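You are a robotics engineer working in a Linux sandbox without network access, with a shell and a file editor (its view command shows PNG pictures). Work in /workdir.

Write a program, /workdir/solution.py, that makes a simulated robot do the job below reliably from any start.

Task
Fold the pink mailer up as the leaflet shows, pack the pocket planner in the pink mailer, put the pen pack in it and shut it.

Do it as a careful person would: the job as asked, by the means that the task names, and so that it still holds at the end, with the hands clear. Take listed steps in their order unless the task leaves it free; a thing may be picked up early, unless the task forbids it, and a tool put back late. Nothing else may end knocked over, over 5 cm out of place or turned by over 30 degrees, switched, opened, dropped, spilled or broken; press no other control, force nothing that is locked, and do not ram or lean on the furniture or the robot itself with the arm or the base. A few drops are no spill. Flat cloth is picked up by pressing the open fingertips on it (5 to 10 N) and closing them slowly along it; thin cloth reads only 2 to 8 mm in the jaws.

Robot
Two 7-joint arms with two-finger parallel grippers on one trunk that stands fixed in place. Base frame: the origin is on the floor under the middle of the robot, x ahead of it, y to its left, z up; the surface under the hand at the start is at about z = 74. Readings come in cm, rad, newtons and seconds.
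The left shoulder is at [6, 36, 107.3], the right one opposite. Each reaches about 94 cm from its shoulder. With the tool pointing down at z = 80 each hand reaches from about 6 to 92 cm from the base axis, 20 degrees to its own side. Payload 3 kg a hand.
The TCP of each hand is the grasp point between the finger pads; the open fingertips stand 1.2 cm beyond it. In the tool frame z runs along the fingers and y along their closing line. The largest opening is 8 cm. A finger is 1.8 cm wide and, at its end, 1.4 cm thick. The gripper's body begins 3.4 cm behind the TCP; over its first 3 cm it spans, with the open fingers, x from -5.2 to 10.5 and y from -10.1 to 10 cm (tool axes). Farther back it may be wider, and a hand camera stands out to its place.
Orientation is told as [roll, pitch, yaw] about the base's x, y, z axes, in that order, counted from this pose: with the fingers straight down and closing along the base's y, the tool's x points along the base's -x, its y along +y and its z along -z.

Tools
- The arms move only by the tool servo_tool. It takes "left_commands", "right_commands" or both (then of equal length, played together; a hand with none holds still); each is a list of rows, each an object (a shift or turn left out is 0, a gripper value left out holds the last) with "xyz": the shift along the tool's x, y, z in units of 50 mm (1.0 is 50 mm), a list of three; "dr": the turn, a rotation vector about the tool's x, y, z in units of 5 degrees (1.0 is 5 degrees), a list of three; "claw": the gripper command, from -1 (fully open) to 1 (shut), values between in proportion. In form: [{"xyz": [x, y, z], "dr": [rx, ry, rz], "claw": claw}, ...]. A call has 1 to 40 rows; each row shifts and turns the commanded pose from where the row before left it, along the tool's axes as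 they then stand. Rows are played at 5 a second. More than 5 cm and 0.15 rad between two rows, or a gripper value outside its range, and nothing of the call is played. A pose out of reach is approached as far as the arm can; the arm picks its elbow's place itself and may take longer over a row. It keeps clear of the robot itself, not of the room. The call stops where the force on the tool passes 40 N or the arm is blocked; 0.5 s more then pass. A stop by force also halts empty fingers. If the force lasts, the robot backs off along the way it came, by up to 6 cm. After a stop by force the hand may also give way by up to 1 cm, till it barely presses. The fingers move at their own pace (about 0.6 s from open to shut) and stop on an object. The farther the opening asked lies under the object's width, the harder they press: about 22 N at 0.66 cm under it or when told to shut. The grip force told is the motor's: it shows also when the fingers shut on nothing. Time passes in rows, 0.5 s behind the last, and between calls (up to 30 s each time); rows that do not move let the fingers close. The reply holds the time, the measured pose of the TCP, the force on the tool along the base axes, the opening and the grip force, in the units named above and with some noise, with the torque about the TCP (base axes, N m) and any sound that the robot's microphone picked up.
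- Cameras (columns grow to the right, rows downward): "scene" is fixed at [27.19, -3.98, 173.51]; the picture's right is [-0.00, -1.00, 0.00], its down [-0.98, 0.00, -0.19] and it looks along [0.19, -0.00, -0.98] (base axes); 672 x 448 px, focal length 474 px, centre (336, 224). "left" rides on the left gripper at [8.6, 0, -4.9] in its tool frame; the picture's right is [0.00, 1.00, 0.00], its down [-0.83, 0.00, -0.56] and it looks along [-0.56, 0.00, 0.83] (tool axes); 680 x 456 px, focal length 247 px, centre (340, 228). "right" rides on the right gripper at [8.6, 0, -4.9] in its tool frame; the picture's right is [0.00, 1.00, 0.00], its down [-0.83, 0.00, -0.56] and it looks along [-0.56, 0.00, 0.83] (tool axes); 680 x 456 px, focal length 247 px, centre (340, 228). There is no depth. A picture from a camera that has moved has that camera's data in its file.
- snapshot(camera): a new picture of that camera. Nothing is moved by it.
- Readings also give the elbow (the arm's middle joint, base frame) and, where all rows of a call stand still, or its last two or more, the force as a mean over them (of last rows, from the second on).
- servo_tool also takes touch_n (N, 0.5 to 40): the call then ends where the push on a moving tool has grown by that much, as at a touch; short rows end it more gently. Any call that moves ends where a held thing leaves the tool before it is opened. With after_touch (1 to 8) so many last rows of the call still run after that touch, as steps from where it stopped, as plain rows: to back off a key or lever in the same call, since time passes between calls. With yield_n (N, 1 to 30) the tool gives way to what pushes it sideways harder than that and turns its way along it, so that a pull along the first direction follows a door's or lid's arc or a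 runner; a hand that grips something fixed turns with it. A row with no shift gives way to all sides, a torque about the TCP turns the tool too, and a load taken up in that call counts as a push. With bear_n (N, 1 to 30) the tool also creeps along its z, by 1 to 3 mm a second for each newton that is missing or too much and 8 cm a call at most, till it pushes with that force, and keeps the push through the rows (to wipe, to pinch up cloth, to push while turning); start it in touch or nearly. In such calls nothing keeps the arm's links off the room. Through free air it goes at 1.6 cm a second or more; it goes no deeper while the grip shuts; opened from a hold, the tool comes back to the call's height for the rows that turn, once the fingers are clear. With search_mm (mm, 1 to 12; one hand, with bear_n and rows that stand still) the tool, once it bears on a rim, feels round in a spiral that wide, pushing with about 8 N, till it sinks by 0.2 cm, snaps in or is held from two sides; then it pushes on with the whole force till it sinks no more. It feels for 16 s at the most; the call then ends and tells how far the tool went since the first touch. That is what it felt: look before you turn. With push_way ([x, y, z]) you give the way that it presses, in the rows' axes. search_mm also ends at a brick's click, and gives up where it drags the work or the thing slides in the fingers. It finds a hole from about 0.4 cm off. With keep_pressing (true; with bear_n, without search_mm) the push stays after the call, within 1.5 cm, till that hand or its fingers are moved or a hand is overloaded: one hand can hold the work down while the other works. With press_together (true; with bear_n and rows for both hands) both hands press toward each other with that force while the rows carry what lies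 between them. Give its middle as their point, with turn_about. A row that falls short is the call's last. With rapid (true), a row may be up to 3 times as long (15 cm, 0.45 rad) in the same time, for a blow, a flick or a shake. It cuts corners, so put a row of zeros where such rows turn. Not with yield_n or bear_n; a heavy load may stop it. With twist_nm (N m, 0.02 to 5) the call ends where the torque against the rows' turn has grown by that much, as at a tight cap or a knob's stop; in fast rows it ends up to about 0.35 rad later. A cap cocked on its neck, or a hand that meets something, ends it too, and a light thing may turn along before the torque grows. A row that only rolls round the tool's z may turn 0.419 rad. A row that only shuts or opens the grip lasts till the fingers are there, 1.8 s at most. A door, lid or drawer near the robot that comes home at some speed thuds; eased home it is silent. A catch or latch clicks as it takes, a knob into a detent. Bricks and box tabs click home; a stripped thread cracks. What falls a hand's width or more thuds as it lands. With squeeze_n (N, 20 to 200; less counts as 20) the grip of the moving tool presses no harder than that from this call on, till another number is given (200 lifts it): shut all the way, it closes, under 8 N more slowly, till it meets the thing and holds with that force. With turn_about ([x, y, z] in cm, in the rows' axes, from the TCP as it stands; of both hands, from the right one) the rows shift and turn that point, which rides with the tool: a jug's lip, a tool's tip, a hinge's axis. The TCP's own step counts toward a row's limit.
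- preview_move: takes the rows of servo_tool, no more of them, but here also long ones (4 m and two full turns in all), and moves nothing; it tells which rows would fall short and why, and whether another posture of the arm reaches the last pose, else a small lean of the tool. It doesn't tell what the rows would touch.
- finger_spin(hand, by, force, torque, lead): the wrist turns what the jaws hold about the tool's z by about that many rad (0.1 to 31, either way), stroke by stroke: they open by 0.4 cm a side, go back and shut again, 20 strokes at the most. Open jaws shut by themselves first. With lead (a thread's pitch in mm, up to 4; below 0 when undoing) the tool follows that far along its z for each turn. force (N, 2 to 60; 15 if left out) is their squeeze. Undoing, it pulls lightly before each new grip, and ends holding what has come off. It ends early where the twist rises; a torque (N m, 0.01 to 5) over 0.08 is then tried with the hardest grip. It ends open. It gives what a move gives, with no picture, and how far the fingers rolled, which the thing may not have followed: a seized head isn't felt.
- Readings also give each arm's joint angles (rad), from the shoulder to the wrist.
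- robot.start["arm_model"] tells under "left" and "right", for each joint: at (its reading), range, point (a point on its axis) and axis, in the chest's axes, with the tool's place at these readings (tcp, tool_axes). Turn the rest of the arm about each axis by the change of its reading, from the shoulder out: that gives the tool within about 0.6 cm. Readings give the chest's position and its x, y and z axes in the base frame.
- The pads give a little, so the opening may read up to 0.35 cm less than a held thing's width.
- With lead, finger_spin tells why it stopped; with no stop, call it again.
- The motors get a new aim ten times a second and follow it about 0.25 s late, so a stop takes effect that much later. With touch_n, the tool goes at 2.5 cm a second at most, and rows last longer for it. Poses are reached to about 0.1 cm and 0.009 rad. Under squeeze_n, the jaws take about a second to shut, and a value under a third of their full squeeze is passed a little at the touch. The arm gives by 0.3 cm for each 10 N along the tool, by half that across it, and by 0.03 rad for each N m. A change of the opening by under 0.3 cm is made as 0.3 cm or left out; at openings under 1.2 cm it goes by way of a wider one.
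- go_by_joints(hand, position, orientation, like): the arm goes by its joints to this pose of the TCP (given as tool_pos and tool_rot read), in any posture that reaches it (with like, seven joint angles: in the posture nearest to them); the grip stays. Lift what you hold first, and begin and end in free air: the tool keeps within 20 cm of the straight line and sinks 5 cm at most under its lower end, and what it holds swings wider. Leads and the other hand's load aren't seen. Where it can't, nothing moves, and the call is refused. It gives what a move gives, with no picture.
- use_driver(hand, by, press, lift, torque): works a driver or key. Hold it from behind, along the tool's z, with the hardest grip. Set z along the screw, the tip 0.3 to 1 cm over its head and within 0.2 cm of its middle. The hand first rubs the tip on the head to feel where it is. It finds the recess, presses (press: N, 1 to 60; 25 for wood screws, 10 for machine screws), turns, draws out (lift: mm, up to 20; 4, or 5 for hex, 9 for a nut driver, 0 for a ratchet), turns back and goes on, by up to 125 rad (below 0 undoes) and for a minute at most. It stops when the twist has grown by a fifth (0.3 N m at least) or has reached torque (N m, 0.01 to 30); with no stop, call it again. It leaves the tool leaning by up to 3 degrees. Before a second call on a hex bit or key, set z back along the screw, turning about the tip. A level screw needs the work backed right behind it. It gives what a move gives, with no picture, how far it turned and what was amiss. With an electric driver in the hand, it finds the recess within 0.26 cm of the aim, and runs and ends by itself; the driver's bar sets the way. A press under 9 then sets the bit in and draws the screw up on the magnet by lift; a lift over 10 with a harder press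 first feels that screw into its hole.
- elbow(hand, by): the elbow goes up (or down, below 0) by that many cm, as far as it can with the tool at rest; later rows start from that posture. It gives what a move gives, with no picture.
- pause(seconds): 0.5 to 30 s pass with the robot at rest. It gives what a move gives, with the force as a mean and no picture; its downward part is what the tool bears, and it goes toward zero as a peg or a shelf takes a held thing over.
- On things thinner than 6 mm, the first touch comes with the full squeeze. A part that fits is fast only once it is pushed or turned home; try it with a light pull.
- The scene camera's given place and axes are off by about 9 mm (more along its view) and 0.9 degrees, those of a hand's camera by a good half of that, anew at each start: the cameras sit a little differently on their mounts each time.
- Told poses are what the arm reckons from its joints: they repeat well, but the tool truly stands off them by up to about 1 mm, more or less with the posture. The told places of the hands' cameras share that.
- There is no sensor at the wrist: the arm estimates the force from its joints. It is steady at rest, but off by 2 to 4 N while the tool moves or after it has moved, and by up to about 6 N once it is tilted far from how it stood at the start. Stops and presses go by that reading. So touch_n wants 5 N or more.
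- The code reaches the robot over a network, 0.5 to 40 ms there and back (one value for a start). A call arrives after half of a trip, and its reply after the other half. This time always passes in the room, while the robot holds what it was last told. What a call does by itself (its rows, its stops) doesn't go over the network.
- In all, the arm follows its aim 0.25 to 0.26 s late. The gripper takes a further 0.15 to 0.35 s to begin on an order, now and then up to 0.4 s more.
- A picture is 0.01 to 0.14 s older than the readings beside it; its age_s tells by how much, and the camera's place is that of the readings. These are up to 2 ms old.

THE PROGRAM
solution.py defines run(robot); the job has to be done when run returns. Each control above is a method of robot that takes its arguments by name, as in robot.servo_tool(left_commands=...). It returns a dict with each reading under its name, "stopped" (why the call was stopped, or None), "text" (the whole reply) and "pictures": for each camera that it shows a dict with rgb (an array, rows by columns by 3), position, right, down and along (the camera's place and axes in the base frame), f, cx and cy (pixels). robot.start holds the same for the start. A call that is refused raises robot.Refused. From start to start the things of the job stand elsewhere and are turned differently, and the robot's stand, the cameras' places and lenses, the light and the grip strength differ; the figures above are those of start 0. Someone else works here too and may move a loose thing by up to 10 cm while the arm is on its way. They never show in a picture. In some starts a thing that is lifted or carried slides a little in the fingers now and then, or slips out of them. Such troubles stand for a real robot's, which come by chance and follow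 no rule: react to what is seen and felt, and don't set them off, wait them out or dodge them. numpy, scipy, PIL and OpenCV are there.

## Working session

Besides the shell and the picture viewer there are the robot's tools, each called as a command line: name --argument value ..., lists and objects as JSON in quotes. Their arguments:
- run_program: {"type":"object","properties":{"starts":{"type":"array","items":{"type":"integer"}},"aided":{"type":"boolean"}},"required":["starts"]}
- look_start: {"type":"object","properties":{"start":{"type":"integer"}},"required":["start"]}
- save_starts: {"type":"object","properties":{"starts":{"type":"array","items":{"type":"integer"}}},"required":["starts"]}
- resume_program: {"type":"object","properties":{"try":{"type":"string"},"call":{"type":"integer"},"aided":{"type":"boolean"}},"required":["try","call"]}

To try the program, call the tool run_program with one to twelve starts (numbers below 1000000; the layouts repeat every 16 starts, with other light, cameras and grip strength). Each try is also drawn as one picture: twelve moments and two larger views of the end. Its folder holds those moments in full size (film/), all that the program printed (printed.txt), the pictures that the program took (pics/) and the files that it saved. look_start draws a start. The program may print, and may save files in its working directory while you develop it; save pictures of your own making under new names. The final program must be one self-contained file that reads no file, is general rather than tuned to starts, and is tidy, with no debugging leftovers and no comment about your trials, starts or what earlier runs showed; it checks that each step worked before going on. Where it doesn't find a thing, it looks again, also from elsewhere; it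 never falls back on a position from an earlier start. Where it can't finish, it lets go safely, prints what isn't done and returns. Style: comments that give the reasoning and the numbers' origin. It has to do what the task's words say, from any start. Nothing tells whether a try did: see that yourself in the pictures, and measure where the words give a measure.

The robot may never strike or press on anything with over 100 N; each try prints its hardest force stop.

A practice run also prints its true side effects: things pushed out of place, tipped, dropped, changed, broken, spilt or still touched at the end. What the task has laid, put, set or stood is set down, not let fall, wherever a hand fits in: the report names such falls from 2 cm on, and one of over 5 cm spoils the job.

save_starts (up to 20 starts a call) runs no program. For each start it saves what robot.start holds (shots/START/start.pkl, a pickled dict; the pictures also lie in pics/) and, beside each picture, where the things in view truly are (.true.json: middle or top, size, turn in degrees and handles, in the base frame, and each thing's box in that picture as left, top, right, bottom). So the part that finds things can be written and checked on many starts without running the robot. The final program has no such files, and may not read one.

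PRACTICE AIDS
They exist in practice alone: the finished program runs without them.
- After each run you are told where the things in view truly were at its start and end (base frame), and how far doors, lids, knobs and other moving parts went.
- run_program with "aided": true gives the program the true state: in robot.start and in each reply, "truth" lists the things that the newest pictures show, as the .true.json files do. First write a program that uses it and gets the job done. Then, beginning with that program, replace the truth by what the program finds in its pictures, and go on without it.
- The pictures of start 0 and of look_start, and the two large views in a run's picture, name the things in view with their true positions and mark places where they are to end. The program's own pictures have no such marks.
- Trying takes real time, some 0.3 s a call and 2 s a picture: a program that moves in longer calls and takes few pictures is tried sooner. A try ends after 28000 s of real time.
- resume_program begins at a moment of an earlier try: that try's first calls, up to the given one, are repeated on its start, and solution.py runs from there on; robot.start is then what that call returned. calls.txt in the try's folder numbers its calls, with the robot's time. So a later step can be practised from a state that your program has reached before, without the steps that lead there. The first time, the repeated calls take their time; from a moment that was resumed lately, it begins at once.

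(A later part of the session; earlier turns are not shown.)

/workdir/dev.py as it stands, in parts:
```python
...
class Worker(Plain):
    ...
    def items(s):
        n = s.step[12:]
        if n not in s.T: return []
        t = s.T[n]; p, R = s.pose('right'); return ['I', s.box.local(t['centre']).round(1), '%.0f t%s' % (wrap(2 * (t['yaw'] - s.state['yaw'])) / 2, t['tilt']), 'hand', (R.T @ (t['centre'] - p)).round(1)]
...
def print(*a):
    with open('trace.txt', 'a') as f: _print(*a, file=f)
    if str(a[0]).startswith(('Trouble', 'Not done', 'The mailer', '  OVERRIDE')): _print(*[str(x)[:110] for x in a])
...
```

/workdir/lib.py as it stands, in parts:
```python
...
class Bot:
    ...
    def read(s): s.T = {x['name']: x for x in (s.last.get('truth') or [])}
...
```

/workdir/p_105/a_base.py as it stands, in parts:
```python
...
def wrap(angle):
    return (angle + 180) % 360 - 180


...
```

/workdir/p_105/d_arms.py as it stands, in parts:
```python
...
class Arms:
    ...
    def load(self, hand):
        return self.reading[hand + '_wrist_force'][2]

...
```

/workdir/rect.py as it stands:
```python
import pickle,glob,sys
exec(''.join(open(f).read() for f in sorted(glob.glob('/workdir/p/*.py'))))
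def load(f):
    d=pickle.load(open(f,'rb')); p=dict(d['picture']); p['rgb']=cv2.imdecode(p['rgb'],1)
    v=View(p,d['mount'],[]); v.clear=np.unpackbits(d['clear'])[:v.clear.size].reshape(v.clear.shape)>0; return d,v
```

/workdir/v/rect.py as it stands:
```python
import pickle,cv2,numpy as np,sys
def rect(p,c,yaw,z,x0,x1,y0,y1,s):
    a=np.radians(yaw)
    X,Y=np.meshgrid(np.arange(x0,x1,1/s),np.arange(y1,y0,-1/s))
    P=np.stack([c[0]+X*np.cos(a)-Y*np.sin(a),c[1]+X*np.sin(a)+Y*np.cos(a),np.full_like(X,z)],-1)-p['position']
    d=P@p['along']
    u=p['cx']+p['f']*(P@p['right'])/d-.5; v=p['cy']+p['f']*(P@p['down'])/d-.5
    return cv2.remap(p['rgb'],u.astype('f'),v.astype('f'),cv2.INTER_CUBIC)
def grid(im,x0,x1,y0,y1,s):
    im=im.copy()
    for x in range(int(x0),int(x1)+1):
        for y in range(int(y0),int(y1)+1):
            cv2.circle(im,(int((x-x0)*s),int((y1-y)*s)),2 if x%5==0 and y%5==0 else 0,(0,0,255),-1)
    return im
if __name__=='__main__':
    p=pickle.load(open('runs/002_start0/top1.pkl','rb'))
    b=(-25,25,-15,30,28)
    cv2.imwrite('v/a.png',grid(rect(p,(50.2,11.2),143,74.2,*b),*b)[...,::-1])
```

```bash
cd /workdir; cat p/c_vision.py; cat ov3.py ov5.py
```

```text
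# ---------------------------------------------------------------- seeing

PLACE = 'x', 'y', 'yaw'


class View:
    """A picture of a hand's camera, sorted by colour, with the parts that the hands hide."""

    def __init__(self, picture, mount, blocks):
        self.picture, self.mount = picture, mount
        # Log ratios of red and blue to green hardly change with shade. The table, most of every picture, gives the
        # white balance: it is set to (.21, -.36), where pink lies at (.28, .05), grey at (.04, -.05) and green below u = 0.
        logs = np.log(cv2.GaussianBlur(picture['rgb'].astype(np.float32), (0, 0), .7) + 6)
        u, v = logs[..., 0] - logs[..., 1], logs[..., 2] - logs[..., 1]
        clipped = logs[..., 0] > np.log(250)
        table = (u > .1) & (v < -.25) & ~clipped
        if table.sum() > 5000:
            u, v = u - np.median(u[table]) + .21, v - np.median(v[table]) - .36
        u += 2.5 * clipped * np.maximum(v, 0)   # overexposed pink loses its red first, but stays bluer than white
        pink = np.clip(.5 + np.minimum((u - .16) / .16, (v + .3 * u + .08) / .3), 0, 1)
        wood = np.clip(.5 + np.minimum((u - .07) / .16, (-.23 - v) / .16), 0, 1)
        self.shares = {'pink': pink, 'other': np.clip(1 - pink - wood, 0, 1)}
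        self.redness, self.green, hidden = u, u + .6 * v < -.1, np.zeros(u.shape, np.uint8)
        for corners in blocks:
            if (self.in_camera(corners)[:, 2] > 1).all():
                cv2.fillConvexPoly(hidden, cv2.convexHull(self.project(corners).astype(np.int32)), 1)
        self.clear = hidden == 0

    def camera(self):
        """Place and axes (columns: right, down, along) as told, corrected by the mount's turn and shift."""
        told = V(*[self.picture[key] for key in ('right', 'down', 'along')]).T
        return self.picture['position'] + told @ self.mount[3:], told @ turned(self.mount[:3])

    def in_camera(self, points):
        place, matrix = self.camera()
        return (points - place) @ matrix

    def project(self, points):
        p = self.in_camera(points)
        return p[:, :2] / np.maximum(p[:, 2:], 1) * self.picture['f'] + (self.picture['cx'] - .5, self.picture['cy'] - .5)

    def lift(self, pixels, height):
        """The points at this height that the pixels show."""
        place, matrix = self.camera()
        rays = (np.array(pixels) - (self.picture['cx'] - .5, self.picture['cy'] - .5)) / self.picture['f']
        rays = np.c_[rays, np.ones(len(rays))] @ matrix.T
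        return place + rays * (height - place[2]) / np.minimum(rays[:, 2:], -.05)

    @staticmethod
    def sample(image, pixels):
        return ndimage.map_coordinates(image.astype(np.float32), [pixels[..., 1], pixels[..., 0]], order=1)

    def draw(self, shape, corners):
        """The shape's mask and the faces that look at the camera."""
        pixels = self.project(corners)
        mask, facing = np.zeros(self.clear.shape, np.uint8), []
        for face in shape.faces:
            if cv2.contourArea(pixels[face].astype(np.float32), True) < 0:
                cv2.fillPoly(mask, [np.round(pixels[face] * 8).astype(np.int32)], 1, shift=3)
                facing.append(face)
        return cv2.morphologyEx(mask, cv2.MORPH_CLOSE, np.ones((3, 3))) > 0, facing

    def crossings(self, corners, lines, offsets):
        """Points every four pixels on lines (pairs of weights of the corners), their normals, and pixels along those."""
        weights, normals = [np.zeros((0, len(corners)))], [np.zeros((0, 2))]
        for first, last in lines:
            along = np.diff(self.project(V(first, last) @ corners), axis=0)[0]
            length = max(1, np.hypot(*along))
            t = np.arange(2, min(length, 900) - 2, 4)[:, None] / length
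            weights.append(first + t * (last - first))
            normals.append(np.tile(V(-along[1], along[0]) / length, (len(t), 1)))
        weights, normals = np.vstack(weights), np.vstack(normals)
        pixels = self.project(weights @ corners)[:, None] + normals[:, None] * offsets[:, None]
        keep = self.sample(self.clear, pixels).min(1) > .99
        return weights[keep], normals[keep], pixels[keep]

    def edges(self, shape, corners, reach):
        """Points of the shape's outline, their normals, where the picture has the edge, and how many were looked for."""
        mask, facing = self.draw(shape, corners)
        unit = np.eye(len(corners))
        lines = [(unit[i], unit[j]) for face in facing for i, j in zip(face, np.roll(face, -1))]
        weights, normals, pixels = self.crossings(corners, lines, np.arange(-reach - 4, reach + 4) + .5)
        drawn = self.sample(mask, pixels[:, reach + 1:reach + 12])
        keep = (drawn[:, :2].min(1) > .5) & (drawn[:, -5:].max(1) < .5)
        # A panel seen edge on piles up many lines in one place, which is to count once.
        keep = np.flatnonzero(keep)[np.unique(pixels[keep, reach + 4] // 3, axis=0, return_index=True)[1]]
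        weights, normals, pixels = weights[keep], normals[keep], pixels[keep]
        # The edge is the nearest fall from four pixels of the colour to four without it. The colour's sum over those
        # eight places it to a part of a pixel.
        sums = np.cumsum(np.pad(self.sample(self.shares[shape.colour], pixels), ((0, 0), (1, 0))), 1)
        inside, outside = sums[:, 4:-4] - sums[:, :-8], sums[:, 8:] - sums[:, 4:-4]
        best = np.argmax(inside - outside - np.abs(np.arange(-reach, reach + 1)) / reach, 1)
        inside, outside = (part[np.arange(len(best)), best] for part in (inside, outside))
        found = inside - outside > 2
        targets = pixels[:, reach + 4] + normals * (best - reach - .5 + inside + outside - 4)[:, None]
        return weights[found], normals[found], targets[found], len(found)

    def stripes(self, rims, corners, reach):
        """Likewise for the cut edges that face the camera: they show as stripes that are less red than both their sides."""
        unit, at = np.eye(len(corners)), self.project(corners).astype(np.float32)
        lines = [((unit[a] + unit[d]) / 2, (unit[b] + unit[c]) / 2) for a, b, c, d in rims
                 if cv2.contourArea(at[[a, b, c, d]], True) < -.7 * np.hypot(*(at[a] - at[b]))]
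        weights, normals, pixels = self.crossings(corners, lines, np.arange(-reach - 3, reach + 3.1, .5))
        red = self.sample(self.redness, pixels)
        depth = np.minimum(red[:, :-12], red[:, 12:]) - red[:, 6:-6]
        found = depth.max(1) > .07
        return weights[found], normals[found], pixels[np.arange(len(red)), depth.argmax(1) + 6][found]


def fit(views, shape, state, free, reaches=(20, 10, 5, 4), mounts=()):
    """Moves the shape's outline and rims onto those in the views, by the free parts of the state and the given mounts.

    Returns the state and the share of the visible outline that lies within two pixels of an edge."""
    state = {key: 0 for key in free} | state
    first = V(*[state[key] for key in free], *np.ravel(mounts), 0)
    # Weak pulls keep what the views don't show where it was. The last unknown is how far blur has spread the colour.
    pull = V(*[.5 if key in ('x', 'y', 'z') else .1 for key in free], *[6] * (6 * len(mounts)), 2)
    play = V(*[8 if key in MAILER.panels else np.inf for key in free], *[np.inf] * (6 * len(mounts) + 1))
    rims = sum(shape.rims.values(), [])

    def gaps(corners, matches):
        return np.concatenate([((view.project(weights @ corners) - targets) * normals).sum(1)
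                               for view, (weights, normals, targets, *_) in zip(views, matches)])

    def misfit(values):
        state.update(zip(free, values))
        for mount, part in zip(mounts, values[len(free):-1].reshape(-1, 6)):
            mount[:] = part
        corners = shape.corners(state)
        return np.r_[gaps(corners, edges) + values[-1], gaps(corners, stripes), pull * (values - first)]

    values = first
    for reach in reaches:
        edges = [view.edges(shape, shape.corners(state), reach) for view in views]
        stripes = [view.stripes(rims * (reach < 6), shape.corners(state), 3) for view in views]
        values = least_squares(misfit, values, bounds=(first - play, first + play), max_nfev=12,
                               loss='soft_l1' if reach > 5 else 'cauchy', f_scale=max(.7, reach / 10)).x
        close = np.abs(misfit(values)[:sum(len(match[0]) for match in edges)]) < 2
    return state, close.sum() / max(40, sum(match[3] for match in edges))


def swing_panel(views, state, panel):
    """The angle of one panel at which the mailer covers most pink and least else, and its rim lies on most of a stripe."""
    def score(angle):
        corners = MAILER.corners(state | {panel: angle})
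        return sum(((2 * view.shares['pink'] - 1) * view.clear)[view.draw(MAILER, corners)[0]].sum()
                   + 60 * len(view.stripes(MAILER.rims.get(panel, []), corners, 1)[0]) for view in views) \
            - 2 * abs(angle - state.get(panel, 0))

    return max(np.arange(-88., 93, 4) if panel == 'lid' else np.arange(-20., 128, 4), key=score)


def fit_mailer(views, state, panels):
    state = fit(views, MAILER, state, PLACE, (20, 10, 5))[0]
    for panel in panels:
        state[panel] = swing_panel(views, state, panel)
    return fit(views, MAILER, state, (*PLACE, *panels), (10, 5, 4))


def largest_patch(mask):
    _, labels, stats, _ = cv2.connectedComponentsWithStats(cv2.morphologyEx(mask.astype(np.uint8), cv2.MORPH_CLOSE, np.ones((7, 7))))
    return labels == 1 + np.argmax(stats[1:, cv2.CC_STAT_AREA]) if len(stats) > 1 else mask


def hull(mask):
    filled = np.zeros(mask.shape, np.uint8)
    if mask.any():
        cv2.fillConvexPoly(filled, cv2.convexHull(cv2.findNonZero(mask.astype(np.uint8))), 1)
    return filled > 0


def overlap(view, shape, state, patch):
    """Intersection over union of the drawn shape and a patch of the picture."""
    mask = view.draw(shape, shape.corners(state))[0] & view.clear
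    return (mask & patch).sum() / max(1, (mask | patch).sum())


def search(view, shape, state, patch, yaws):
    """The state in which the shape covers the patch best: at each yaw its centroid is moved onto the patch's."""
    def centre(mask):
        moments = cv2.moments(mask.astype(np.uint8))
        return view.lift([V(moments['m10'], moments['m01']) / max(1, moments['m00'])], TABLE + 2)[0]

    goal, tries = centre(patch), []
    for yaw in yaws:
        trial = state | {'x': goal[0], 'y': goal[1], 'yaw': yaw}
        for _ in range(3):
            shift = goal - centre(view.draw(shape, shape.corners(trial))[0] & view.clear)
            trial = trial | {'x': trial['x'] + shift[0], 'y': trial['y'] + shift[1]}
        tries.append(trial)
    return max(tries, key=lambda trial: overlap(view, shape, trial, patch))


def spot_item(view, item, ground):
    """The state of an item that lies flat at this height, if the view has a patch of the size and colour of its top.

    Its sides lie in shade, so dark parts are left out. The hull blanks out the print."""
    colour = ndimage.binary_opening((view.redness < item.redness) & view.clear, np.ones((3, 3)))
    count, labels, stats, _ = cv2.connectedComponentsWithStats(ndimage.binary_closing(colour, np.ones((3, 3))).astype(np.uint8))
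    light, found = view.picture['rgb'][..., 1], []
    for patch in (labels == label for label in range(1, count) if stats[label, cv2.CC_STAT_AREA] > 250):
        whole = patch[2:-2, 2:-2].sum() == patch.sum()
        if whole and (view.green[patch].mean() > .5) == (item is PLANNER):
            lit = patch & (light >= .62 * np.percentile(light[patch], 70))
            top = hull(ndimage.binary_opening(lit, np.ones((3, 3))))
            state = search(view, item, {'z': ground + item.size[2] / 2}, top, range(0, 180, 15))
            if np.linalg.norm(item.frame(state).origin - view.picture['position']) < 50:     # farther off, anything fits
                found.append((overlap(view, item, state, top), state, top))
    score, state, view.shares['top'] = max(found, key=lambda entry: entry[0], default=(0, None, None))
    if score > .65:
        state = fit([view], item, state, PLACE, (10, 5, 4))[0]
        return state if overlap(view, item, state, view.shares['top']) > .8 else None


def droop(view, item, frame, spot):
    """How far a held item has turned down from frame about the gripped spot, by where the far edge of its top is seen."""
    for angle in range(40):
        turned_down = frame.child(spot, Ry(angle))
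        edge = V(*[turned_down.point(item.size / 2 * (1, across, 1) - spot) for across in (-.6, -.3, 0, .3, .6)])
        if np.median(view.sample(view.redness, view.project(edge))) < item.redness:
            break
    return angle


def free_depth(view):
    """How far from the robot the table is bare before the leaflet, over the width that the work takes."""
    xs, ys = np.meshgrid(np.arange(55, 100, .5), np.arange(-5, 40.))
    pixels = view.project(np.stack([xs.ravel(), ys.ravel(), np.full(xs.size, TABLE)], 1))
    taken = (view.sample(view.shares['other'] * view.clear, pixels) > .5).reshape(xs.shape)
    return xs[ndimage.binary_opening(taken, np.ones((3, 3)))].min(initial=100)
"""ov3.py RUN look : the fit's outline points: green close, red far, blue not found"""
exec(open('rect.py').read())
d=glob.glob('runs/%s*'%sys.argv[1])[0]; ims=[]
for n in sys.argv[2:]:
  L=pickle.load(open(d+'/look%s.pkl'%n,'rb')); vs=[load(d+'/view%03d.pkl'%k)[1] for k in L['views']]
  st,ag=fit_mailer(vs,dict(L['prior']),L['panels']); print(ag,st); C=MAILER.corners(st)
  for v in vs:
    im=v.picture['rgb'].copy(); K=1.6; im=cv2.resize(im,None,fx=K,fy=K,interpolation=cv2.INTER_CUBIC)
    mask=v.draw(MAILER,C)[0]; cv2.drawContours(im,[((c+.5)*K).astype(np.int32) for c in cv2.findContours(mask.astype(np.uint8),cv2.RETR_LIST,1)[0]],-1,(0,0,255),1)
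    m=v.edges(MAILER,C,4); p=v.project(m[0]@C); g=((m[2]-p)*m[1]).sum(1); print(len(g),m[3],np.median(g))
    for a,x in zip(p,g): cv2.circle(im,tuple(((a+.5)*K).astype(int)),2,(0,255,0) if abs(x-np.median(g))<2 else (255,0,0),-1)
    P=v.project(C); c=(P.min(0)+P.max(0))/2; x0=int(np.clip(c[0]-130,0,420)*K); ims.append(im[:640,x0:x0+416])
cv2.imwrite('v/a.png',np.hstack(ims)[...,::-1])
"""ov5.py RUN:n ... views with the 'other' mask"""
exec(open('rect.py').read())
ims=[]
for a in sys.argv[1:]:
    r,n=a.split(':'); d=glob.glob('runs/%s'%r)[0]
    D,v=load(d+'/view%03d.pkl'%int(n)); im=v.picture['rgb'].copy()
    cv2.drawContours(im,cv2.findContours(((v.shares['other']>.5)&v.clear).astype(np.uint8),cv2.RETR_LIST,1)[0],-1,(255,0,0),1)
    cv2.drawContours(im,cv2.findContours((~v.clear).astype(np.uint8),cv2.RETR_LIST,1)[0],-1,(255,255,0),1)
    cv2.putText(im,a,(5,20),0,.7,(255,255,0),2); ims.append(im)
while len(ims)%2: ims.append(0*ims[0])
cv2.imwrite('v/a.png',np.vstack([np.hstack(ims[i:i+2]) for i in range(0,len(ims),2)])[...,::-1])
```

```bash
cd /workdir; python ov5.py 113_start129:434 113_start130:391; cp v/a.png v/b.png; python ov3.py 113_start133 200; python -c "
import pickle;print(pickle.load(open('runs/113_start133/look200.pkl','rb')))" | cut -c1-900; grep -n "Item(" p/b_shapes.py
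```

```text
0.8246753246753247 {'x': np.float64(53.71237049595269), 'y': np.float64(14.733857398277792), 'yaw': np.float64(99.70442979641797), 'back': np.float64(76.17736017309669), 'lid': np.float64(3.285246597691218), ('back ear', -1): np.float64(-6.059920723448761), ('front ear', 1): np.float64(93.92935500767985), ('back ear', 1): np.float64(92.88059794126376), 'front': 90, ('front ear', -1): -8}
146 157 0.7918047904968213
{'views': [200], 'panels': ['back', 'lid', ('back ear', -1)], 'prior': {'x': np.float64(54.62807293171588), 'y': np.float64(14.74480143582078), 'yaw': np.float64(97.08768817274051), 'back': np.float64(76.52071544665736), 'lid': np.float64(1.605146232579783), ('front ear', 1): np.float64(93.92935500767985), ('back ear', 1): np.float64(92.88059794126376), 'front': 90, ('front ear', -1): -8, ('back ear', -1): -8}, 'truth': {'x': 54.6, 'y': 14.7, 'yaw': np.float64(96.91122711902467), ('back ear', 1): 87.2, ('inner', 1): 0.0, ('top', 1): 0.1, ('outer', 1): 0.2, ('wing', 1): 0.4, 'back': 76.5, ('front ear', 1): 88.1, 'lid': 0.4, 'tuck': 0.3, 'front': 89.6, ('front ear', -1): -6.7, ('outer', -1): 0.1, ('back ear', -1): -8.2, ('wing', -1): 0.1, ('top', -1): -0.3, ('inner', -1): 0.3}, 'step': 'folding the right back ear'}
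90:PLANNER = Item('pocket planner', (10, 5.6, 1.7), .02)
91:PENS = Item('pen pack', (11, 4.2, 1.7), .075)
```

View /workdir/v/b.png

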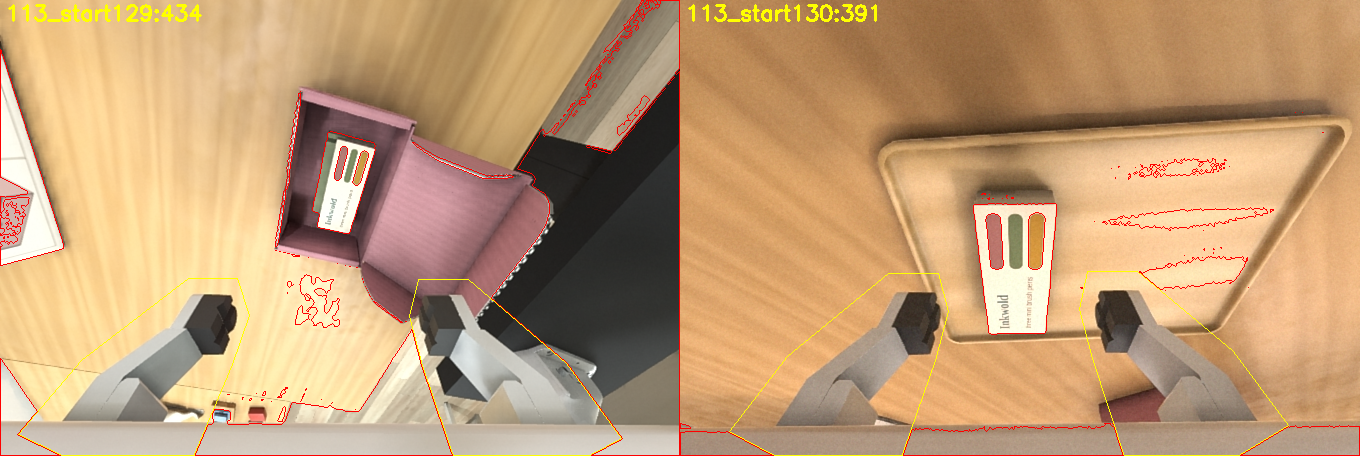

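View /workdir/v/a.png

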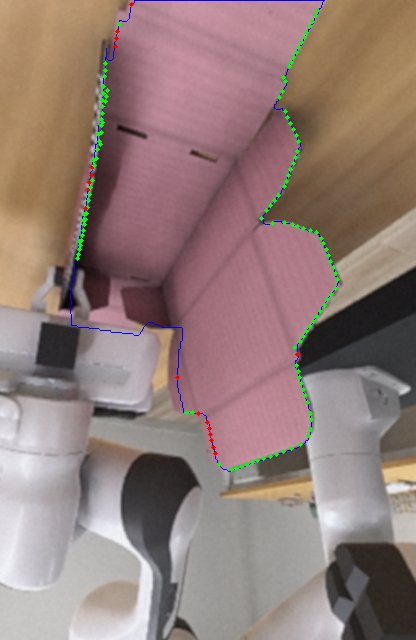

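```bash
cd /workdir; cat rect.py | head -20; cat > t18.py <<'E'
exec(open('rect.py').read())
import collections
R=collections.defaultdict(list)
for d in sorted(sum([glob.glob('runs/'+a) for a in sys.argv[1:]],[])):
    fs=sorted(glob.glob(d+'/look*.pkl')); Ls=[pickle.load(open(f,'rb')) for f in fs]
    post={}
    for l in open(d+'/trace.txt'):
        if l.startswith('  look'):
            post[int(l.split()[1])]=np.array(l.split('[')[1].split(']')[0].split(),float)
    k=collections.Counter()
    for f,L in zip(fs,Ls):
        t,p=L['truth'],L['prior']; k[L['step']]+=1
        if 'ear' in L['step'] or 'side' in L['step'] or 'setting' in L['step']:
            e=post.get(int(f[-7:-4]),np.zeros(3))
            R[L['step'],k[L['step']]].append([p['x']-t['x'],p['y']-t['y'],wrap(p['yaw']-t['yaw']),e[0],e[1],e[2]*5])
np.set_printoptions(precision=1,suppress=True)
for k,v in R.items(): v=np.abs(v); print(k,len(v),'prior max',v.max(0)[:3],'post max',v.max(0)[3:],(v[:,3:].max(1)>0).sum())
E
python t18.py '105_*' '113_*'
```

```text
import pickle,glob,sys
exec(''.join(open(f).read() for f in sorted(glob.glob('/workdir/p/*.py'))))
def load(f):
    d=pickle.load(open(f,'rb')); p=dict(d['picture']); p['rgb']=cv2.imdecode(p['rgb'],1)
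    v=View(p,d['mount'],[]); v.clear=np.unpackbits(d['clear'])[:v.clear.size].reshape(v.clear.shape)>0; return d,v
('folding the left back ear', 1) 18 prior max [0.2 0.2 0.4] post max [0.1 0.1 0.4] 4
('folding the left back ear', 2) 18 prior max [0.1 0.2 0.5] post max [0.1 0.3 0.6] 1
('folding the left back ear', 3) 18 prior max [0.2 0.2 0.8] post max [0.2 0.2 0.6] 16
('folding the left front ear', 1) 18 prior max [0.2 0.2 0.6] post max [0.1 0.  0.4] 1
('folding the left front ear', 2) 18 prior max [0.2 0.2 0.6] post max [0.2 0.2 0.8] 17
('folding the right back ear', 1) 18 prior max [0.2 0.2 0.7] post max [0. 0. 0.] 0
('folding the right back ear', 2) 18 prior max [0.1 0.2 0.4] post max [0.9 0.1 2.8] 2
('folding the right back ear', 3) 18 prior max [0.2 0.2 0.7] post max [0.2 0.4 0.6] 16
('folding the right front ear', 1) 18 prior max [0.2 0.4 0.6] post max [0.1 0.3 0.4] 1
('folding the right front ear', 2) 18 prior max [0.2 0.3 0.6] post max [0.2 0.3 0.6] 15
('folding the left side wall', 1) 18 prior max [0.2 0.3 0.6] post max [0.1 0.3 0.1] 1
('folding the left side wall', 2) 18 prior max [0.1 0.3 0.3] post max [0.3 0.3 0.5] 3
('folding the right side wall', 1) 18 prior max [0.2 0.2 0.5] post max [0.3 0.2 1.2] 9
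('folding the right side wall', 2) 18 prior max [0.1 0.4 0.4] post max [0.1 0.4 0.1] 1
```

```bash
cd /workdir; wc -l p/*.py; cat p/a_base.py p/b_shapes.py p/c_vision.py
```

```text
   99 p/a_base.py
   99 p/b_shapes.py
  232 p/c_vision.py
  163 p/d_arms.py
  131 p/e_worker.py
  410 p/f_walls.py
  291 p/g_lid.py
   42 p/h_run.py
 1467 total
import cv2
import numpy as np
from scipy import ndimage
from scipy.optimize import least_squares
from scipy.spatial.transform import Rotation

# ---------------------------------------------------------------- geometry
# Lengths are in cm and angles in degrees unless a name says otherwise.

TABLE = 74.0                    # height of the work top
HANDS = ('left', 'right')
DOWN = np.diag([-1., 1., -1.])  # the tool's axes where its orientation reads zero
TIP = 1.23                      # the fingertips stand this far beyond the TCP


class Trouble(Exception):
    """A step has not worked."""


def V(*values):
    return np.array(values, float)


def sin(angle):
    return np.sin(np.radians(angle))


def cos(angle):
    return np.cos(np.radians(angle))


def turned(vector):
    """Rotation matrix of a rotation vector in degrees."""
    return cv2.Rodrigues(np.radians(V(*vector)))[0]


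def Rx(angle):
    return turned((angle, 0, 0))


def Ry(angle):
    return turned((0, angle, 0))


def Rz(angle):
    return turned((0, 0, angle))


def wrap(angle):
    return (angle + 180) % 360 - 180


def azimuth(vector):
    return np.degrees(np.arctan2(vector[1], vector[0]))


def span(first, last, step):
    """From first to last in equal steps no longer than step."""
    return np.linspace(first, last, int(np.ceil(abs(last - first) / step - 1e-9)) + 1)


def blend(keys, step):
    """Values along the polyline through keys (the first left out), none changing by more than step."""
    keys = np.array(keys, float)
    return [a + (b - a) * t for a, b in zip(keys, keys[1:]) for t in span(0, 1, step / max(step, np.abs(b - a).max()))[1:]]


def axes(heading, lean=0, toward=None):
    """Tool axes: fingers down and camera toward heading, then leant by lean, by default to the camera's side."""
    toward = heading if toward is None else toward
    return Rz(toward) @ Ry(lean) @ Rz(heading - toward - 180) @ DOWN


class Frame:
    """Axes in which moves are planned. Mirrored, it turns a move for one side of the mailer into that for the other."""

    def __init__(self, origin, matrix):
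        self.origin, self.matrix = V(*origin), matrix

    def point(self, local):
        return self.origin + self.matrix @ V(*local)

    def local(self, point):
        return self.matrix.T @ (V(*point) - self.origin)

    def child(self, origin=(0, 0, 0), matrix=np.eye(3)):
        return Frame(self.point(origin), self.matrix @ matrix)

    def side(self, sign):
        return self.child(matrix=np.diag([sign, 1., 1.]))

    def __call__(self, place, tool, gap=None, spot=(0, 0, 0)):
        """Waypoint (TCP, axes, opening) that puts spot (tool axes, from between the fingertips) at place."""
        tcp = self.point(V(*place) - tool @ (V(*spot) + V(0, 0, TIP)))
        return tcp, self.matrix @ tool @ np.diag([1, np.sign(np.linalg.det(self.matrix)), 1]), gap


def on_table(x, y, yaw=0):
    return Frame((x, y, TABLE), Rz(yaw))


# ---------------------------------------------------------------- shapes
# The mailer's frame has its origin under the middle of the floor, x along the length and y toward the lid. Its sides
# are named +1 and -1 after their x. The die line is measured from top views of the flat blank. Every crease lies in the
# middle of the board, and its angle counts from flat toward the inside of the box.

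BOARD = .29
HALF = BOARD / 2
END, SIDE = 5.4, 8.82           # creases round the floor: front and back wall at y = -/+ END, side walls at x = -/+ SIDE
EAR_X, WING_X = 8.48, 7.67      # creases of the ears and of the lid's wings
WALL, ROLL, LID = 5.9, .67, 10.48   # height of back and side walls, width of a side wall's top, depth of the lid
RIM = HALF + WALL               # height of the lid's hinge


def die_line():
    """Panels as name: (parent, point of the crease, its axis, outline on the flat blank), parents first."""
    def whole(half):
        return half + [(-x, y) for x, y in half[::-1]]

    panels = {
        'floor': (None, None, None, whole([(SIDE, -END), (SIDE, END)])),
        'front': ('floor', (0, -END), (-1, 0), whole([(0.1, -9.95), (.85, -10.3), (1.2, -11.15), (EAR_X, -11.15), (EAR_X, -END)])),
        'back': ('floor', (0, END), (1, 0), whole([(EAR_X, END), (EAR_X, 11.3)])),
        'lid': ('back', (0, 11.3), (1, 0), whole([(WING_X, 11.3), (WING_X, 21.78)])),
        'tuck': ('lid', (0, 21.78), (1, 0), whole([(7.25, 21.78), (7.25, 24.9), (7, 26), (6.2, 26.8), (5.1, 27.08)]))}
    ear = [(EAR_X, 5.65), (13.02, 5.65), (13.42, 6.05), (13.42, 9.37), (11.02, 10.8), (EAR_X, 10.97)]
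    wing = [(WING_X, 11.6), (8.8, 11.87), (9.7, 12.41), (10.6, 13.32), (12.68, 15.95), (12.68, 19.4), (WING_X, 21.13)]
    for s in (1, -1):
        for name, parent, outline in (
                ('front ear', 'front', [(x, -y) for x, y in ear[::-1]]), ('back ear', 'back', ear), ('wing', 'lid', wing),
                ('outer', 'floor', [(SIDE, -5.49), (14.72, -5.49), (14.72, 5.49), (SIDE, 5.49)]),
                ('top', ('outer', s), [(14.72, -5.03), (15.39, -5.03), (15.39, 5.03), (14.72, 5.03)]),
                ('inner', ('top', s), [(15.39, -5.03), (21.07, -4.77), (21.07, 4.77), (15.39, 5.03)])):
            panels[name, s] = parent, (s * outline[0][0], 0), (0, -s), [(s * x, y) for x, y in outline[::s]]
    return panels


class Mailer:
    """The mailer as pink faces. Its state holds x, y, yaw and the angle of each panel that isn't flat."""
    colour = 'pink'
    panels = die_line()

    def __init__(self):
        # Two faces a panel, each anticlockwise from outside. The cut edges show white fluting, so they are kept apart:
        # rims has those of the panels whose angle can't always be told from the outline.
        self.flat, self.faces, self.rims, count = {}, [], {}, 0
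        for name, (_, point, axis, outline) in self.panels.items():
            self.flat[name] = V(*[(x, y, HALF) for x, y in outline], *[(x, y, -HALF) for x, y in outline[::-1]])
            upper, lower = count + np.arange(2 * len(outline)).reshape(2, -1)
            self.faces += [upper, lower]
            count += 2 * len(outline)
            if name in ('front', 'tuck') or name[0] in ('front ear', 'back ear', 'wing'):
                free = np.abs((V(*outline) - point) @ (axis[1], -axis[0])) > .1
                self.rims[name] = [[upper[i], upper[i - 1], lower[-i], lower[-i - 1]] for i in range(len(outline))
                                   if free[i] and free[i - 1] or name != 'front' and (free[i] or free[i - 1])]

    def corners(self, state):
        poses = {'floor': (Rz(state['yaw']), V(state['x'], state['y'], TABLE + HALF))}
        for name, (parent, point, axis, _) in self.panels.items():
            if parent:
                (matrix, shift), fold = poses[parent], turned(V(*axis, 0) * state.get(name, 0))
                poses[name] = matrix @ fold, shift + matrix @ (V(*point, 0) - fold @ V(*point, 0))
        return np.vstack([self.flat[name] @ matrix.T + shift for name, (matrix, shift) in poses.items()])


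MAILER = Mailer()


def block(xs, ys, zs):
    return V(*[(x, y, z) for x in xs for y in ys for z in zs])


class Item:
    """A thing to pack, as a block of which the top is seen. Its state holds x, y, z of the middle and yaw."""
    colour, rims, faces = 'top', {}, [np.array((1, 5, 7, 3))]

    def __init__(self, name, size, redness):
        self.name, self.size, self.redness = name, V(*size), redness

    def frame(self, state):
        return Frame((state['x'], state['y'], state['z']), Rz(state['yaw']))

    def corners(self, state):
        frame = self.frame(state)
        return block(*[(-s / 2, s / 2) for s in self.size]) @ frame.matrix.T + frame.origin


# The planner's top has a redness of -.06, the pen pack's .03, and the tray's .1 at least: the limits lie between them.
PLANNER = Item('pocket planner', (10, 5.6, 1.7), .02)
PENS = Item('pen pack', (11, 4.2, 1.7), .075)


def hand_blocks(gap):
    """Blocks round fingers, body, camera and wrist in tool axes, a little larger than they are."""
    fingers = [np.vstack([block((-1.2, 1.2), (s * (gap / 2 - .3), s * (gap / 2 + 1.7)), (TIP + .3, -.7)),
                          block((-1.4, 1.4), (s * gap / 2, s * (gap / 2 + 3)), (-1.9, -3.6))]) for s in (1, -1)]
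    return fingers, [block((-2.5, 2.5), (-10.6, 10.6), (-3.1, -10)), block((-5.6, 11.8), (-2.2, 2.2), (-4, -10.5)),
                     block((-5.5, 5.5), (-5.5, 5.5), (-10, -24))]


# ---------------------------------------------------------------- seeing

PLACE = 'x', 'y', 'yaw'


class View:
    """A picture of a hand's camera, sorted by colour, with the parts that the hands hide."""

    def __init__(self, picture, mount, blocks):
        self.picture, self.mount = picture, mount
        # Log ratios of red and blue to green hardly change with shade. The table, most of every picture, gives the
        # white balance: it is set to (.21, -.36), where pink lies at (.28, .05), grey at (.04, -.05) and green below u = 0.
        logs = np.log(cv2.GaussianBlur(picture['rgb'].astype(np.float32), (0, 0), .7) + 6)
        u, v = logs[..., 0] - logs[..., 1], logs[..., 2] - logs[..., 1]
        clipped = logs[..., 0] > np.log(250)
        table = (u > .1) & (v < -.25) & ~clipped
        if table.sum() > 5000:
            u, v = u - np.median(u[table]) + .21, v - np.median(v[table]) - .36
        u += 2.5 * clipped * np.maximum(v, 0)   # overexposed pink loses its red first, but stays bluer than white
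        pink = np.clip(.5 + np.minimum((u - .16) / .16, (v + .3 * u + .08) / .3), 0, 1)
        wood = np.clip(.5 + np.minimum((u - .07) / .16, (-.23 - v) / .16), 0, 1)
        self.shares = {'pink': pink, 'other': np.clip(1 - pink - wood, 0, 1)}
        self.redness, self.green, hidden = u, u + .6 * v < -.1, np.zeros(u.shape, np.uint8)
        for corners in blocks:
            if (self.in_camera(corners)[:, 2] > 1).all():
                cv2.fillConvexPoly(hidden, cv2.convexHull(self.project(corners).astype(np.int32)), 1)
        self.clear = hidden == 0

    def camera(self):
        """Place and axes (columns: right, down, along) as told, corrected by the mount's turn and shift."""
        told = V(*[self.picture[key] for key in ('right', 'down', 'along')]).T
        return self.picture['position'] + told @ self.mount[3:], told @ turned(self.mount[:3])

    def in_camera(self, points):
        place, matrix = self.camera()
        return (points - place) @ matrix

    def project(self, points):
        p = self.in_camera(points)
        return p[:, :2] / np.maximum(p[:, 2:], 1) * self.picture['f'] + (self.picture['cx'] - .5, self.picture['cy'] - .5)

    def lift(self, pixels, height):
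        """The points at this height that the pixels show."""
        place, matrix = self.camera()
        rays = (np.array(pixels) - (self.picture['cx'] - .5, self.picture['cy'] - .5)) / self.picture['f']
        rays = np.c_[rays, np.ones(len(rays))] @ matrix.T
        return place + rays * (height - place[2]) / np.minimum(rays[:, 2:], -.05)

    @staticmethod
    def sample(image, pixels):
        return ndimage.map_coordinates(image.astype(np.float32), [pixels[..., 1], pixels[..., 0]], order=1)

    def draw(self, shape, corners):
        """The shape's mask and the faces that look at the camera."""
        pixels = self.project(corners)
        mask, facing = np.zeros(self.clear.shape, np.uint8), []
        for face in shape.faces:
            if cv2.contourArea(pixels[face].astype(np.float32), True) < 0:
                cv2.fillPoly(mask, [np.round(pixels[face] * 8).astype(np.int32)], 1, shift=3)
                facing.append(face)
        return cv2.morphologyEx(mask, cv2.MORPH_CLOSE, np.ones((3, 3))) > 0, facing

    def crossings(self, corners, lines, offsets):
        """Points every four pixels on lines (pairs of weights of the corners), their normals, and pixels along those."""
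        weights, normals = [np.zeros((0, len(corners)))], [np.zeros((0, 2))]
        for first, last in lines:
            along = np.diff(self.project(V(first, last) @ corners), axis=0)[0]
            length = max(1, np.hypot(*along))
            t = np.arange(2, min(length, 900) - 2, 4)[:, None] / length
            weights.append(first + t * (last - first))
            normals.append(np.tile(V(-along[1], along[0]) / length, (len(t), 1)))
        weights, normals = np.vstack(weights), np.vstack(normals)
        pixels = self.project(weights @ corners)[:, None] + normals[:, None] * offsets[:, None]
        keep = self.sample(self.clear, pixels).min(1) > .99
        return weights[keep], normals[keep], pixels[keep]

    def edges(self, shape, corners, reach):
        """Points of the shape's outline, their normals, where the picture has the edge, and how many were looked for."""
        mask, facing = self.draw(shape, corners)
        unit = np.eye(len(corners))
        lines = [(unit[i], unit[j]) for face in facing for i, j in zip(face, np.roll(face, -1))]
        weights, normals, pixels = self.crossings(corners, lines, np.arange(-reach - 4, reach + 4) + .5)
        drawn = self.sample(mask, pixels[:, reach + 1:reach + 12])
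        keep = (drawn[:, :2].min(1) > .5) & (drawn[:, -5:].max(1) < .5)
        # A panel seen edge on piles up many lines in one place, which is to count once.
        keep = np.flatnonzero(keep)[np.unique(pixels[keep, reach + 4] // 3, axis=0, return_index=True)[1]]
        weights, normals, pixels = weights[keep], normals[keep], pixels[keep]
        # The edge is the nearest fall from four pixels of the colour to four without it. The colour's sum over those
        # eight places it to a part of a pixel.
        sums = np.cumsum(np.pad(self.sample(self.shares[shape.colour], pixels), ((0, 0), (1, 0))), 1)
        inside, outside = sums[:, 4:-4] - sums[:, :-8], sums[:, 8:] - sums[:, 4:-4]
        best = np.argmax(inside - outside - np.abs(np.arange(-reach, reach + 1)) / reach, 1)
        inside, outside = (part[np.arange(len(best)), best] for part in (inside, outside))
        found = inside - outside > 2
        targets = pixels[:, reach + 4] + normals * (best - reach - .5 + inside + outside - 4)[:, None]
        return weights[found], normals[found], targets[found], len(found)

    def stripes(self, rims, corners, reach):
        """Likewise for the cut edges that face the camera: they show as stripes that are less red than both their sides."""
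        unit, at = np.eye(len(corners)), self.project(corners).astype(np.float32)
        lines = [((unit[a] + unit[d]) / 2, (unit[b] + unit[c]) / 2) for a, b, c, d in rims
                 if cv2.contourArea(at[[a, b, c, d]], True) < -.7 * np.hypot(*(at[a] - at[b]))]
        weights, normals, pixels = self.crossings(corners, lines, np.arange(-reach - 3, reach + 3.1, .5))
        red = self.sample(self.redness, pixels)
        depth = np.minimum(red[:, :-12], red[:, 12:]) - red[:, 6:-6]
        found = depth.max(1) > .07
        return weights[found], normals[found], pixels[np.arange(len(red)), depth.argmax(1) + 6][found]


def fit(views, shape, state, free, reaches=(20, 10, 5, 4), mounts=()):
    """Moves the shape's outline and rims onto those in the views, by the free parts of the state and the given mounts.

    Returns the state and the share of the visible outline that lies within two pixels of an edge."""
    state = {key: 0 for key in free} | state
    first = V(*[state[key] for key in free], *np.ravel(mounts), 0)
    # Weak pulls keep what the views don't show where it was. The last unknown is how far blur has spread the colour.
    pull = V(*[.5 if key in ('x', 'y', 'z') else .1 for key in free], *[6] * (6 * len(mounts)), 2)
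    play = V(*[8 if key in MAILER.panels else np.inf for key in free], *[np.inf] * (6 * len(mounts) + 1))
    rims = sum(shape.rims.values(), [])

    def gaps(corners, matches):
        return np.concatenate([((view.project(weights @ corners) - targets) * normals).sum(1)
                               for view, (weights, normals, targets, *_) in zip(views, matches)])

    def misfit(values):
        state.update(zip(free, values))
        for mount, part in zip(mounts, values[len(free):-1].reshape(-1, 6)):
            mount[:] = part
        corners = shape.corners(state)
        return np.r_[gaps(corners, edges) + values[-1], gaps(corners, stripes), pull * (values - first)]

    values = first
    for reach in reaches:
        edges = [view.edges(shape, shape.corners(state), reach) for view in views]
        stripes = [view.stripes(rims * (reach < 6), shape.corners(state), 3) for view in views]
        values = least_squares(misfit, values, bounds=(first - play, first + play), max_nfev=12,
                               loss='soft_l1' if reach > 5 else 'cauchy', f_scale=max(.7, reach / 10)).x
        close = np.abs(misfit(values)[:sum(len(match[0]) for match in edges)]) < 2
    return state, close.sum() / max(40, sum(match[3] for match in edges))


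def swing_panel(views, state, panel):
    """The angle of one panel at which the mailer covers most pink and least else, and its rim lies on most of a stripe."""
    def score(angle):
        corners = MAILER.corners(state | {panel: angle})
        return sum(((2 * view.shares['pink'] - 1) * view.clear)[view.draw(MAILER, corners)[0]].sum()
                   + 60 * len(view.stripes(MAILER.rims.get(panel, []), corners, 1)[0]) for view in views) \
            - 2 * abs(angle - state.get(panel, 0))

    return max(np.arange(-88., 93, 4) if panel == 'lid' else np.arange(-20., 128, 4), key=score)


def fit_mailer(views, state, panels):
    state = fit(views, MAILER, state, PLACE, (20, 10, 5))[0]
    for panel in panels:
        state[panel] = swing_panel(views, state, panel)
    return fit(views, MAILER, state, (*PLACE, *panels), (10, 5, 4))


def largest_patch(mask):
    _, labels, stats, _ = cv2.connectedComponentsWithStats(cv2.morphologyEx(mask.astype(np.uint8), cv2.MORPH_CLOSE, np.ones((7, 7))))
    return labels == 1 + np.argmax(stats[1:, cv2.CC_STAT_AREA]) if len(stats) > 1 else mask


def hull(mask):
    filled = np.zeros(mask.shape, np.uint8)
    if mask.any():
        cv2.fillConvexPoly(filled, cv2.convexHull(cv2.findNonZero(mask.astype(np.uint8))), 1)
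    return filled > 0


def overlap(view, shape, state, patch):
    """Intersection over union of the drawn shape and a patch of the picture."""
    mask = view.draw(shape, shape.corners(state))[0] & view.clear
    return (mask & patch).sum() / max(1, (mask | patch).sum())


def search(view, shape, state, patch, yaws):
    """The state in which the shape covers the patch best: at each yaw its centroid is moved onto the patch's."""
    def centre(mask):
        moments = cv2.moments(mask.astype(np.uint8))
        return view.lift([V(moments['m10'], moments['m01']) / max(1, moments['m00'])], TABLE + 2)[0]

    goal, tries = centre(patch), []
    for yaw in yaws:
        trial = state | {'x': goal[0], 'y': goal[1], 'yaw': yaw}
        for _ in range(3):
            shift = goal - centre(view.draw(shape, shape.corners(trial))[0] & view.clear)
            trial = trial | {'x': trial['x'] + shift[0], 'y': trial['y'] + shift[1]}
        tries.append(trial)
    return max(tries, key=lambda trial: overlap(view, shape, trial, patch))


def spot_item(view, item, ground):
    """The state of an item that lies flat at this height, if the view has a patch of the size and colour of its top.

    Its sides lie in shade, so dark parts are left out. The hull blanks out the print."""
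    colour = ndimage.binary_opening((view.redness < item.redness) & view.clear, np.ones((3, 3)))
    count, labels, stats, _ = cv2.connectedComponentsWithStats(ndimage.binary_closing(colour, np.ones((3, 3))).astype(np.uint8))
    light, found = view.picture['rgb'][..., 1], []
    for patch in (labels == label for label in range(1, count) if stats[label, cv2.CC_STAT_AREA] > 250):
        whole = patch[2:-2, 2:-2].sum() == patch.sum()
        if whole and (view.green[patch].mean() > .5) == (item is PLANNER):
            lit = patch & (light >= .62 * np.percentile(light[patch], 70))
            top = hull(ndimage.binary_opening(lit, np.ones((3, 3))))
            state = search(view, item, {'z': ground + item.size[2] / 2}, top, range(0, 180, 15))
            if np.linalg.norm(item.frame(state).origin - view.picture['position']) < 50:     # farther off, anything fits
                found.append((overlap(view, item, state, top), state, top))
    score, state, view.shares['top'] = max(found, key=lambda entry: entry[0], default=(0, None, None))
    if score > .65:
        state = fit([view], item, state, PLACE, (10, 5, 4))[0]
        return state if overlap(view, item, state, view.shares['top']) > .8 else None


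def droop(view, item, frame, spot):
    """How far a held item has turned down from frame about the gripped spot, by where the far edge of its top is seen."""
    for angle in range(40):
        turned_down = frame.child(spot, Ry(angle))
        edge = V(*[turned_down.point(item.size / 2 * (1, across, 1) - spot) for across in (-.6, -.3, 0, .3, .6)])
        if np.median(view.sample(view.redness, view.project(edge))) < item.redness:
            break
    return angle


def free_depth(view):
    """How far from the robot the table is bare before the leaflet, over the width that the work takes."""
    xs, ys = np.meshgrid(np.arange(55, 100, .5), np.arange(-5, 40.))
    pixels = view.project(np.stack([xs.ravel(), ys.ravel(), np.full(xs.size, TABLE)], 1))
    taken = (view.sample(view.shares['other'] * view.clear, pixels) > .5).reshape(xs.shape)
    return xs[ndimage.binary_opening(taken, np.ones((3, 3)))].min(initial=100)
```

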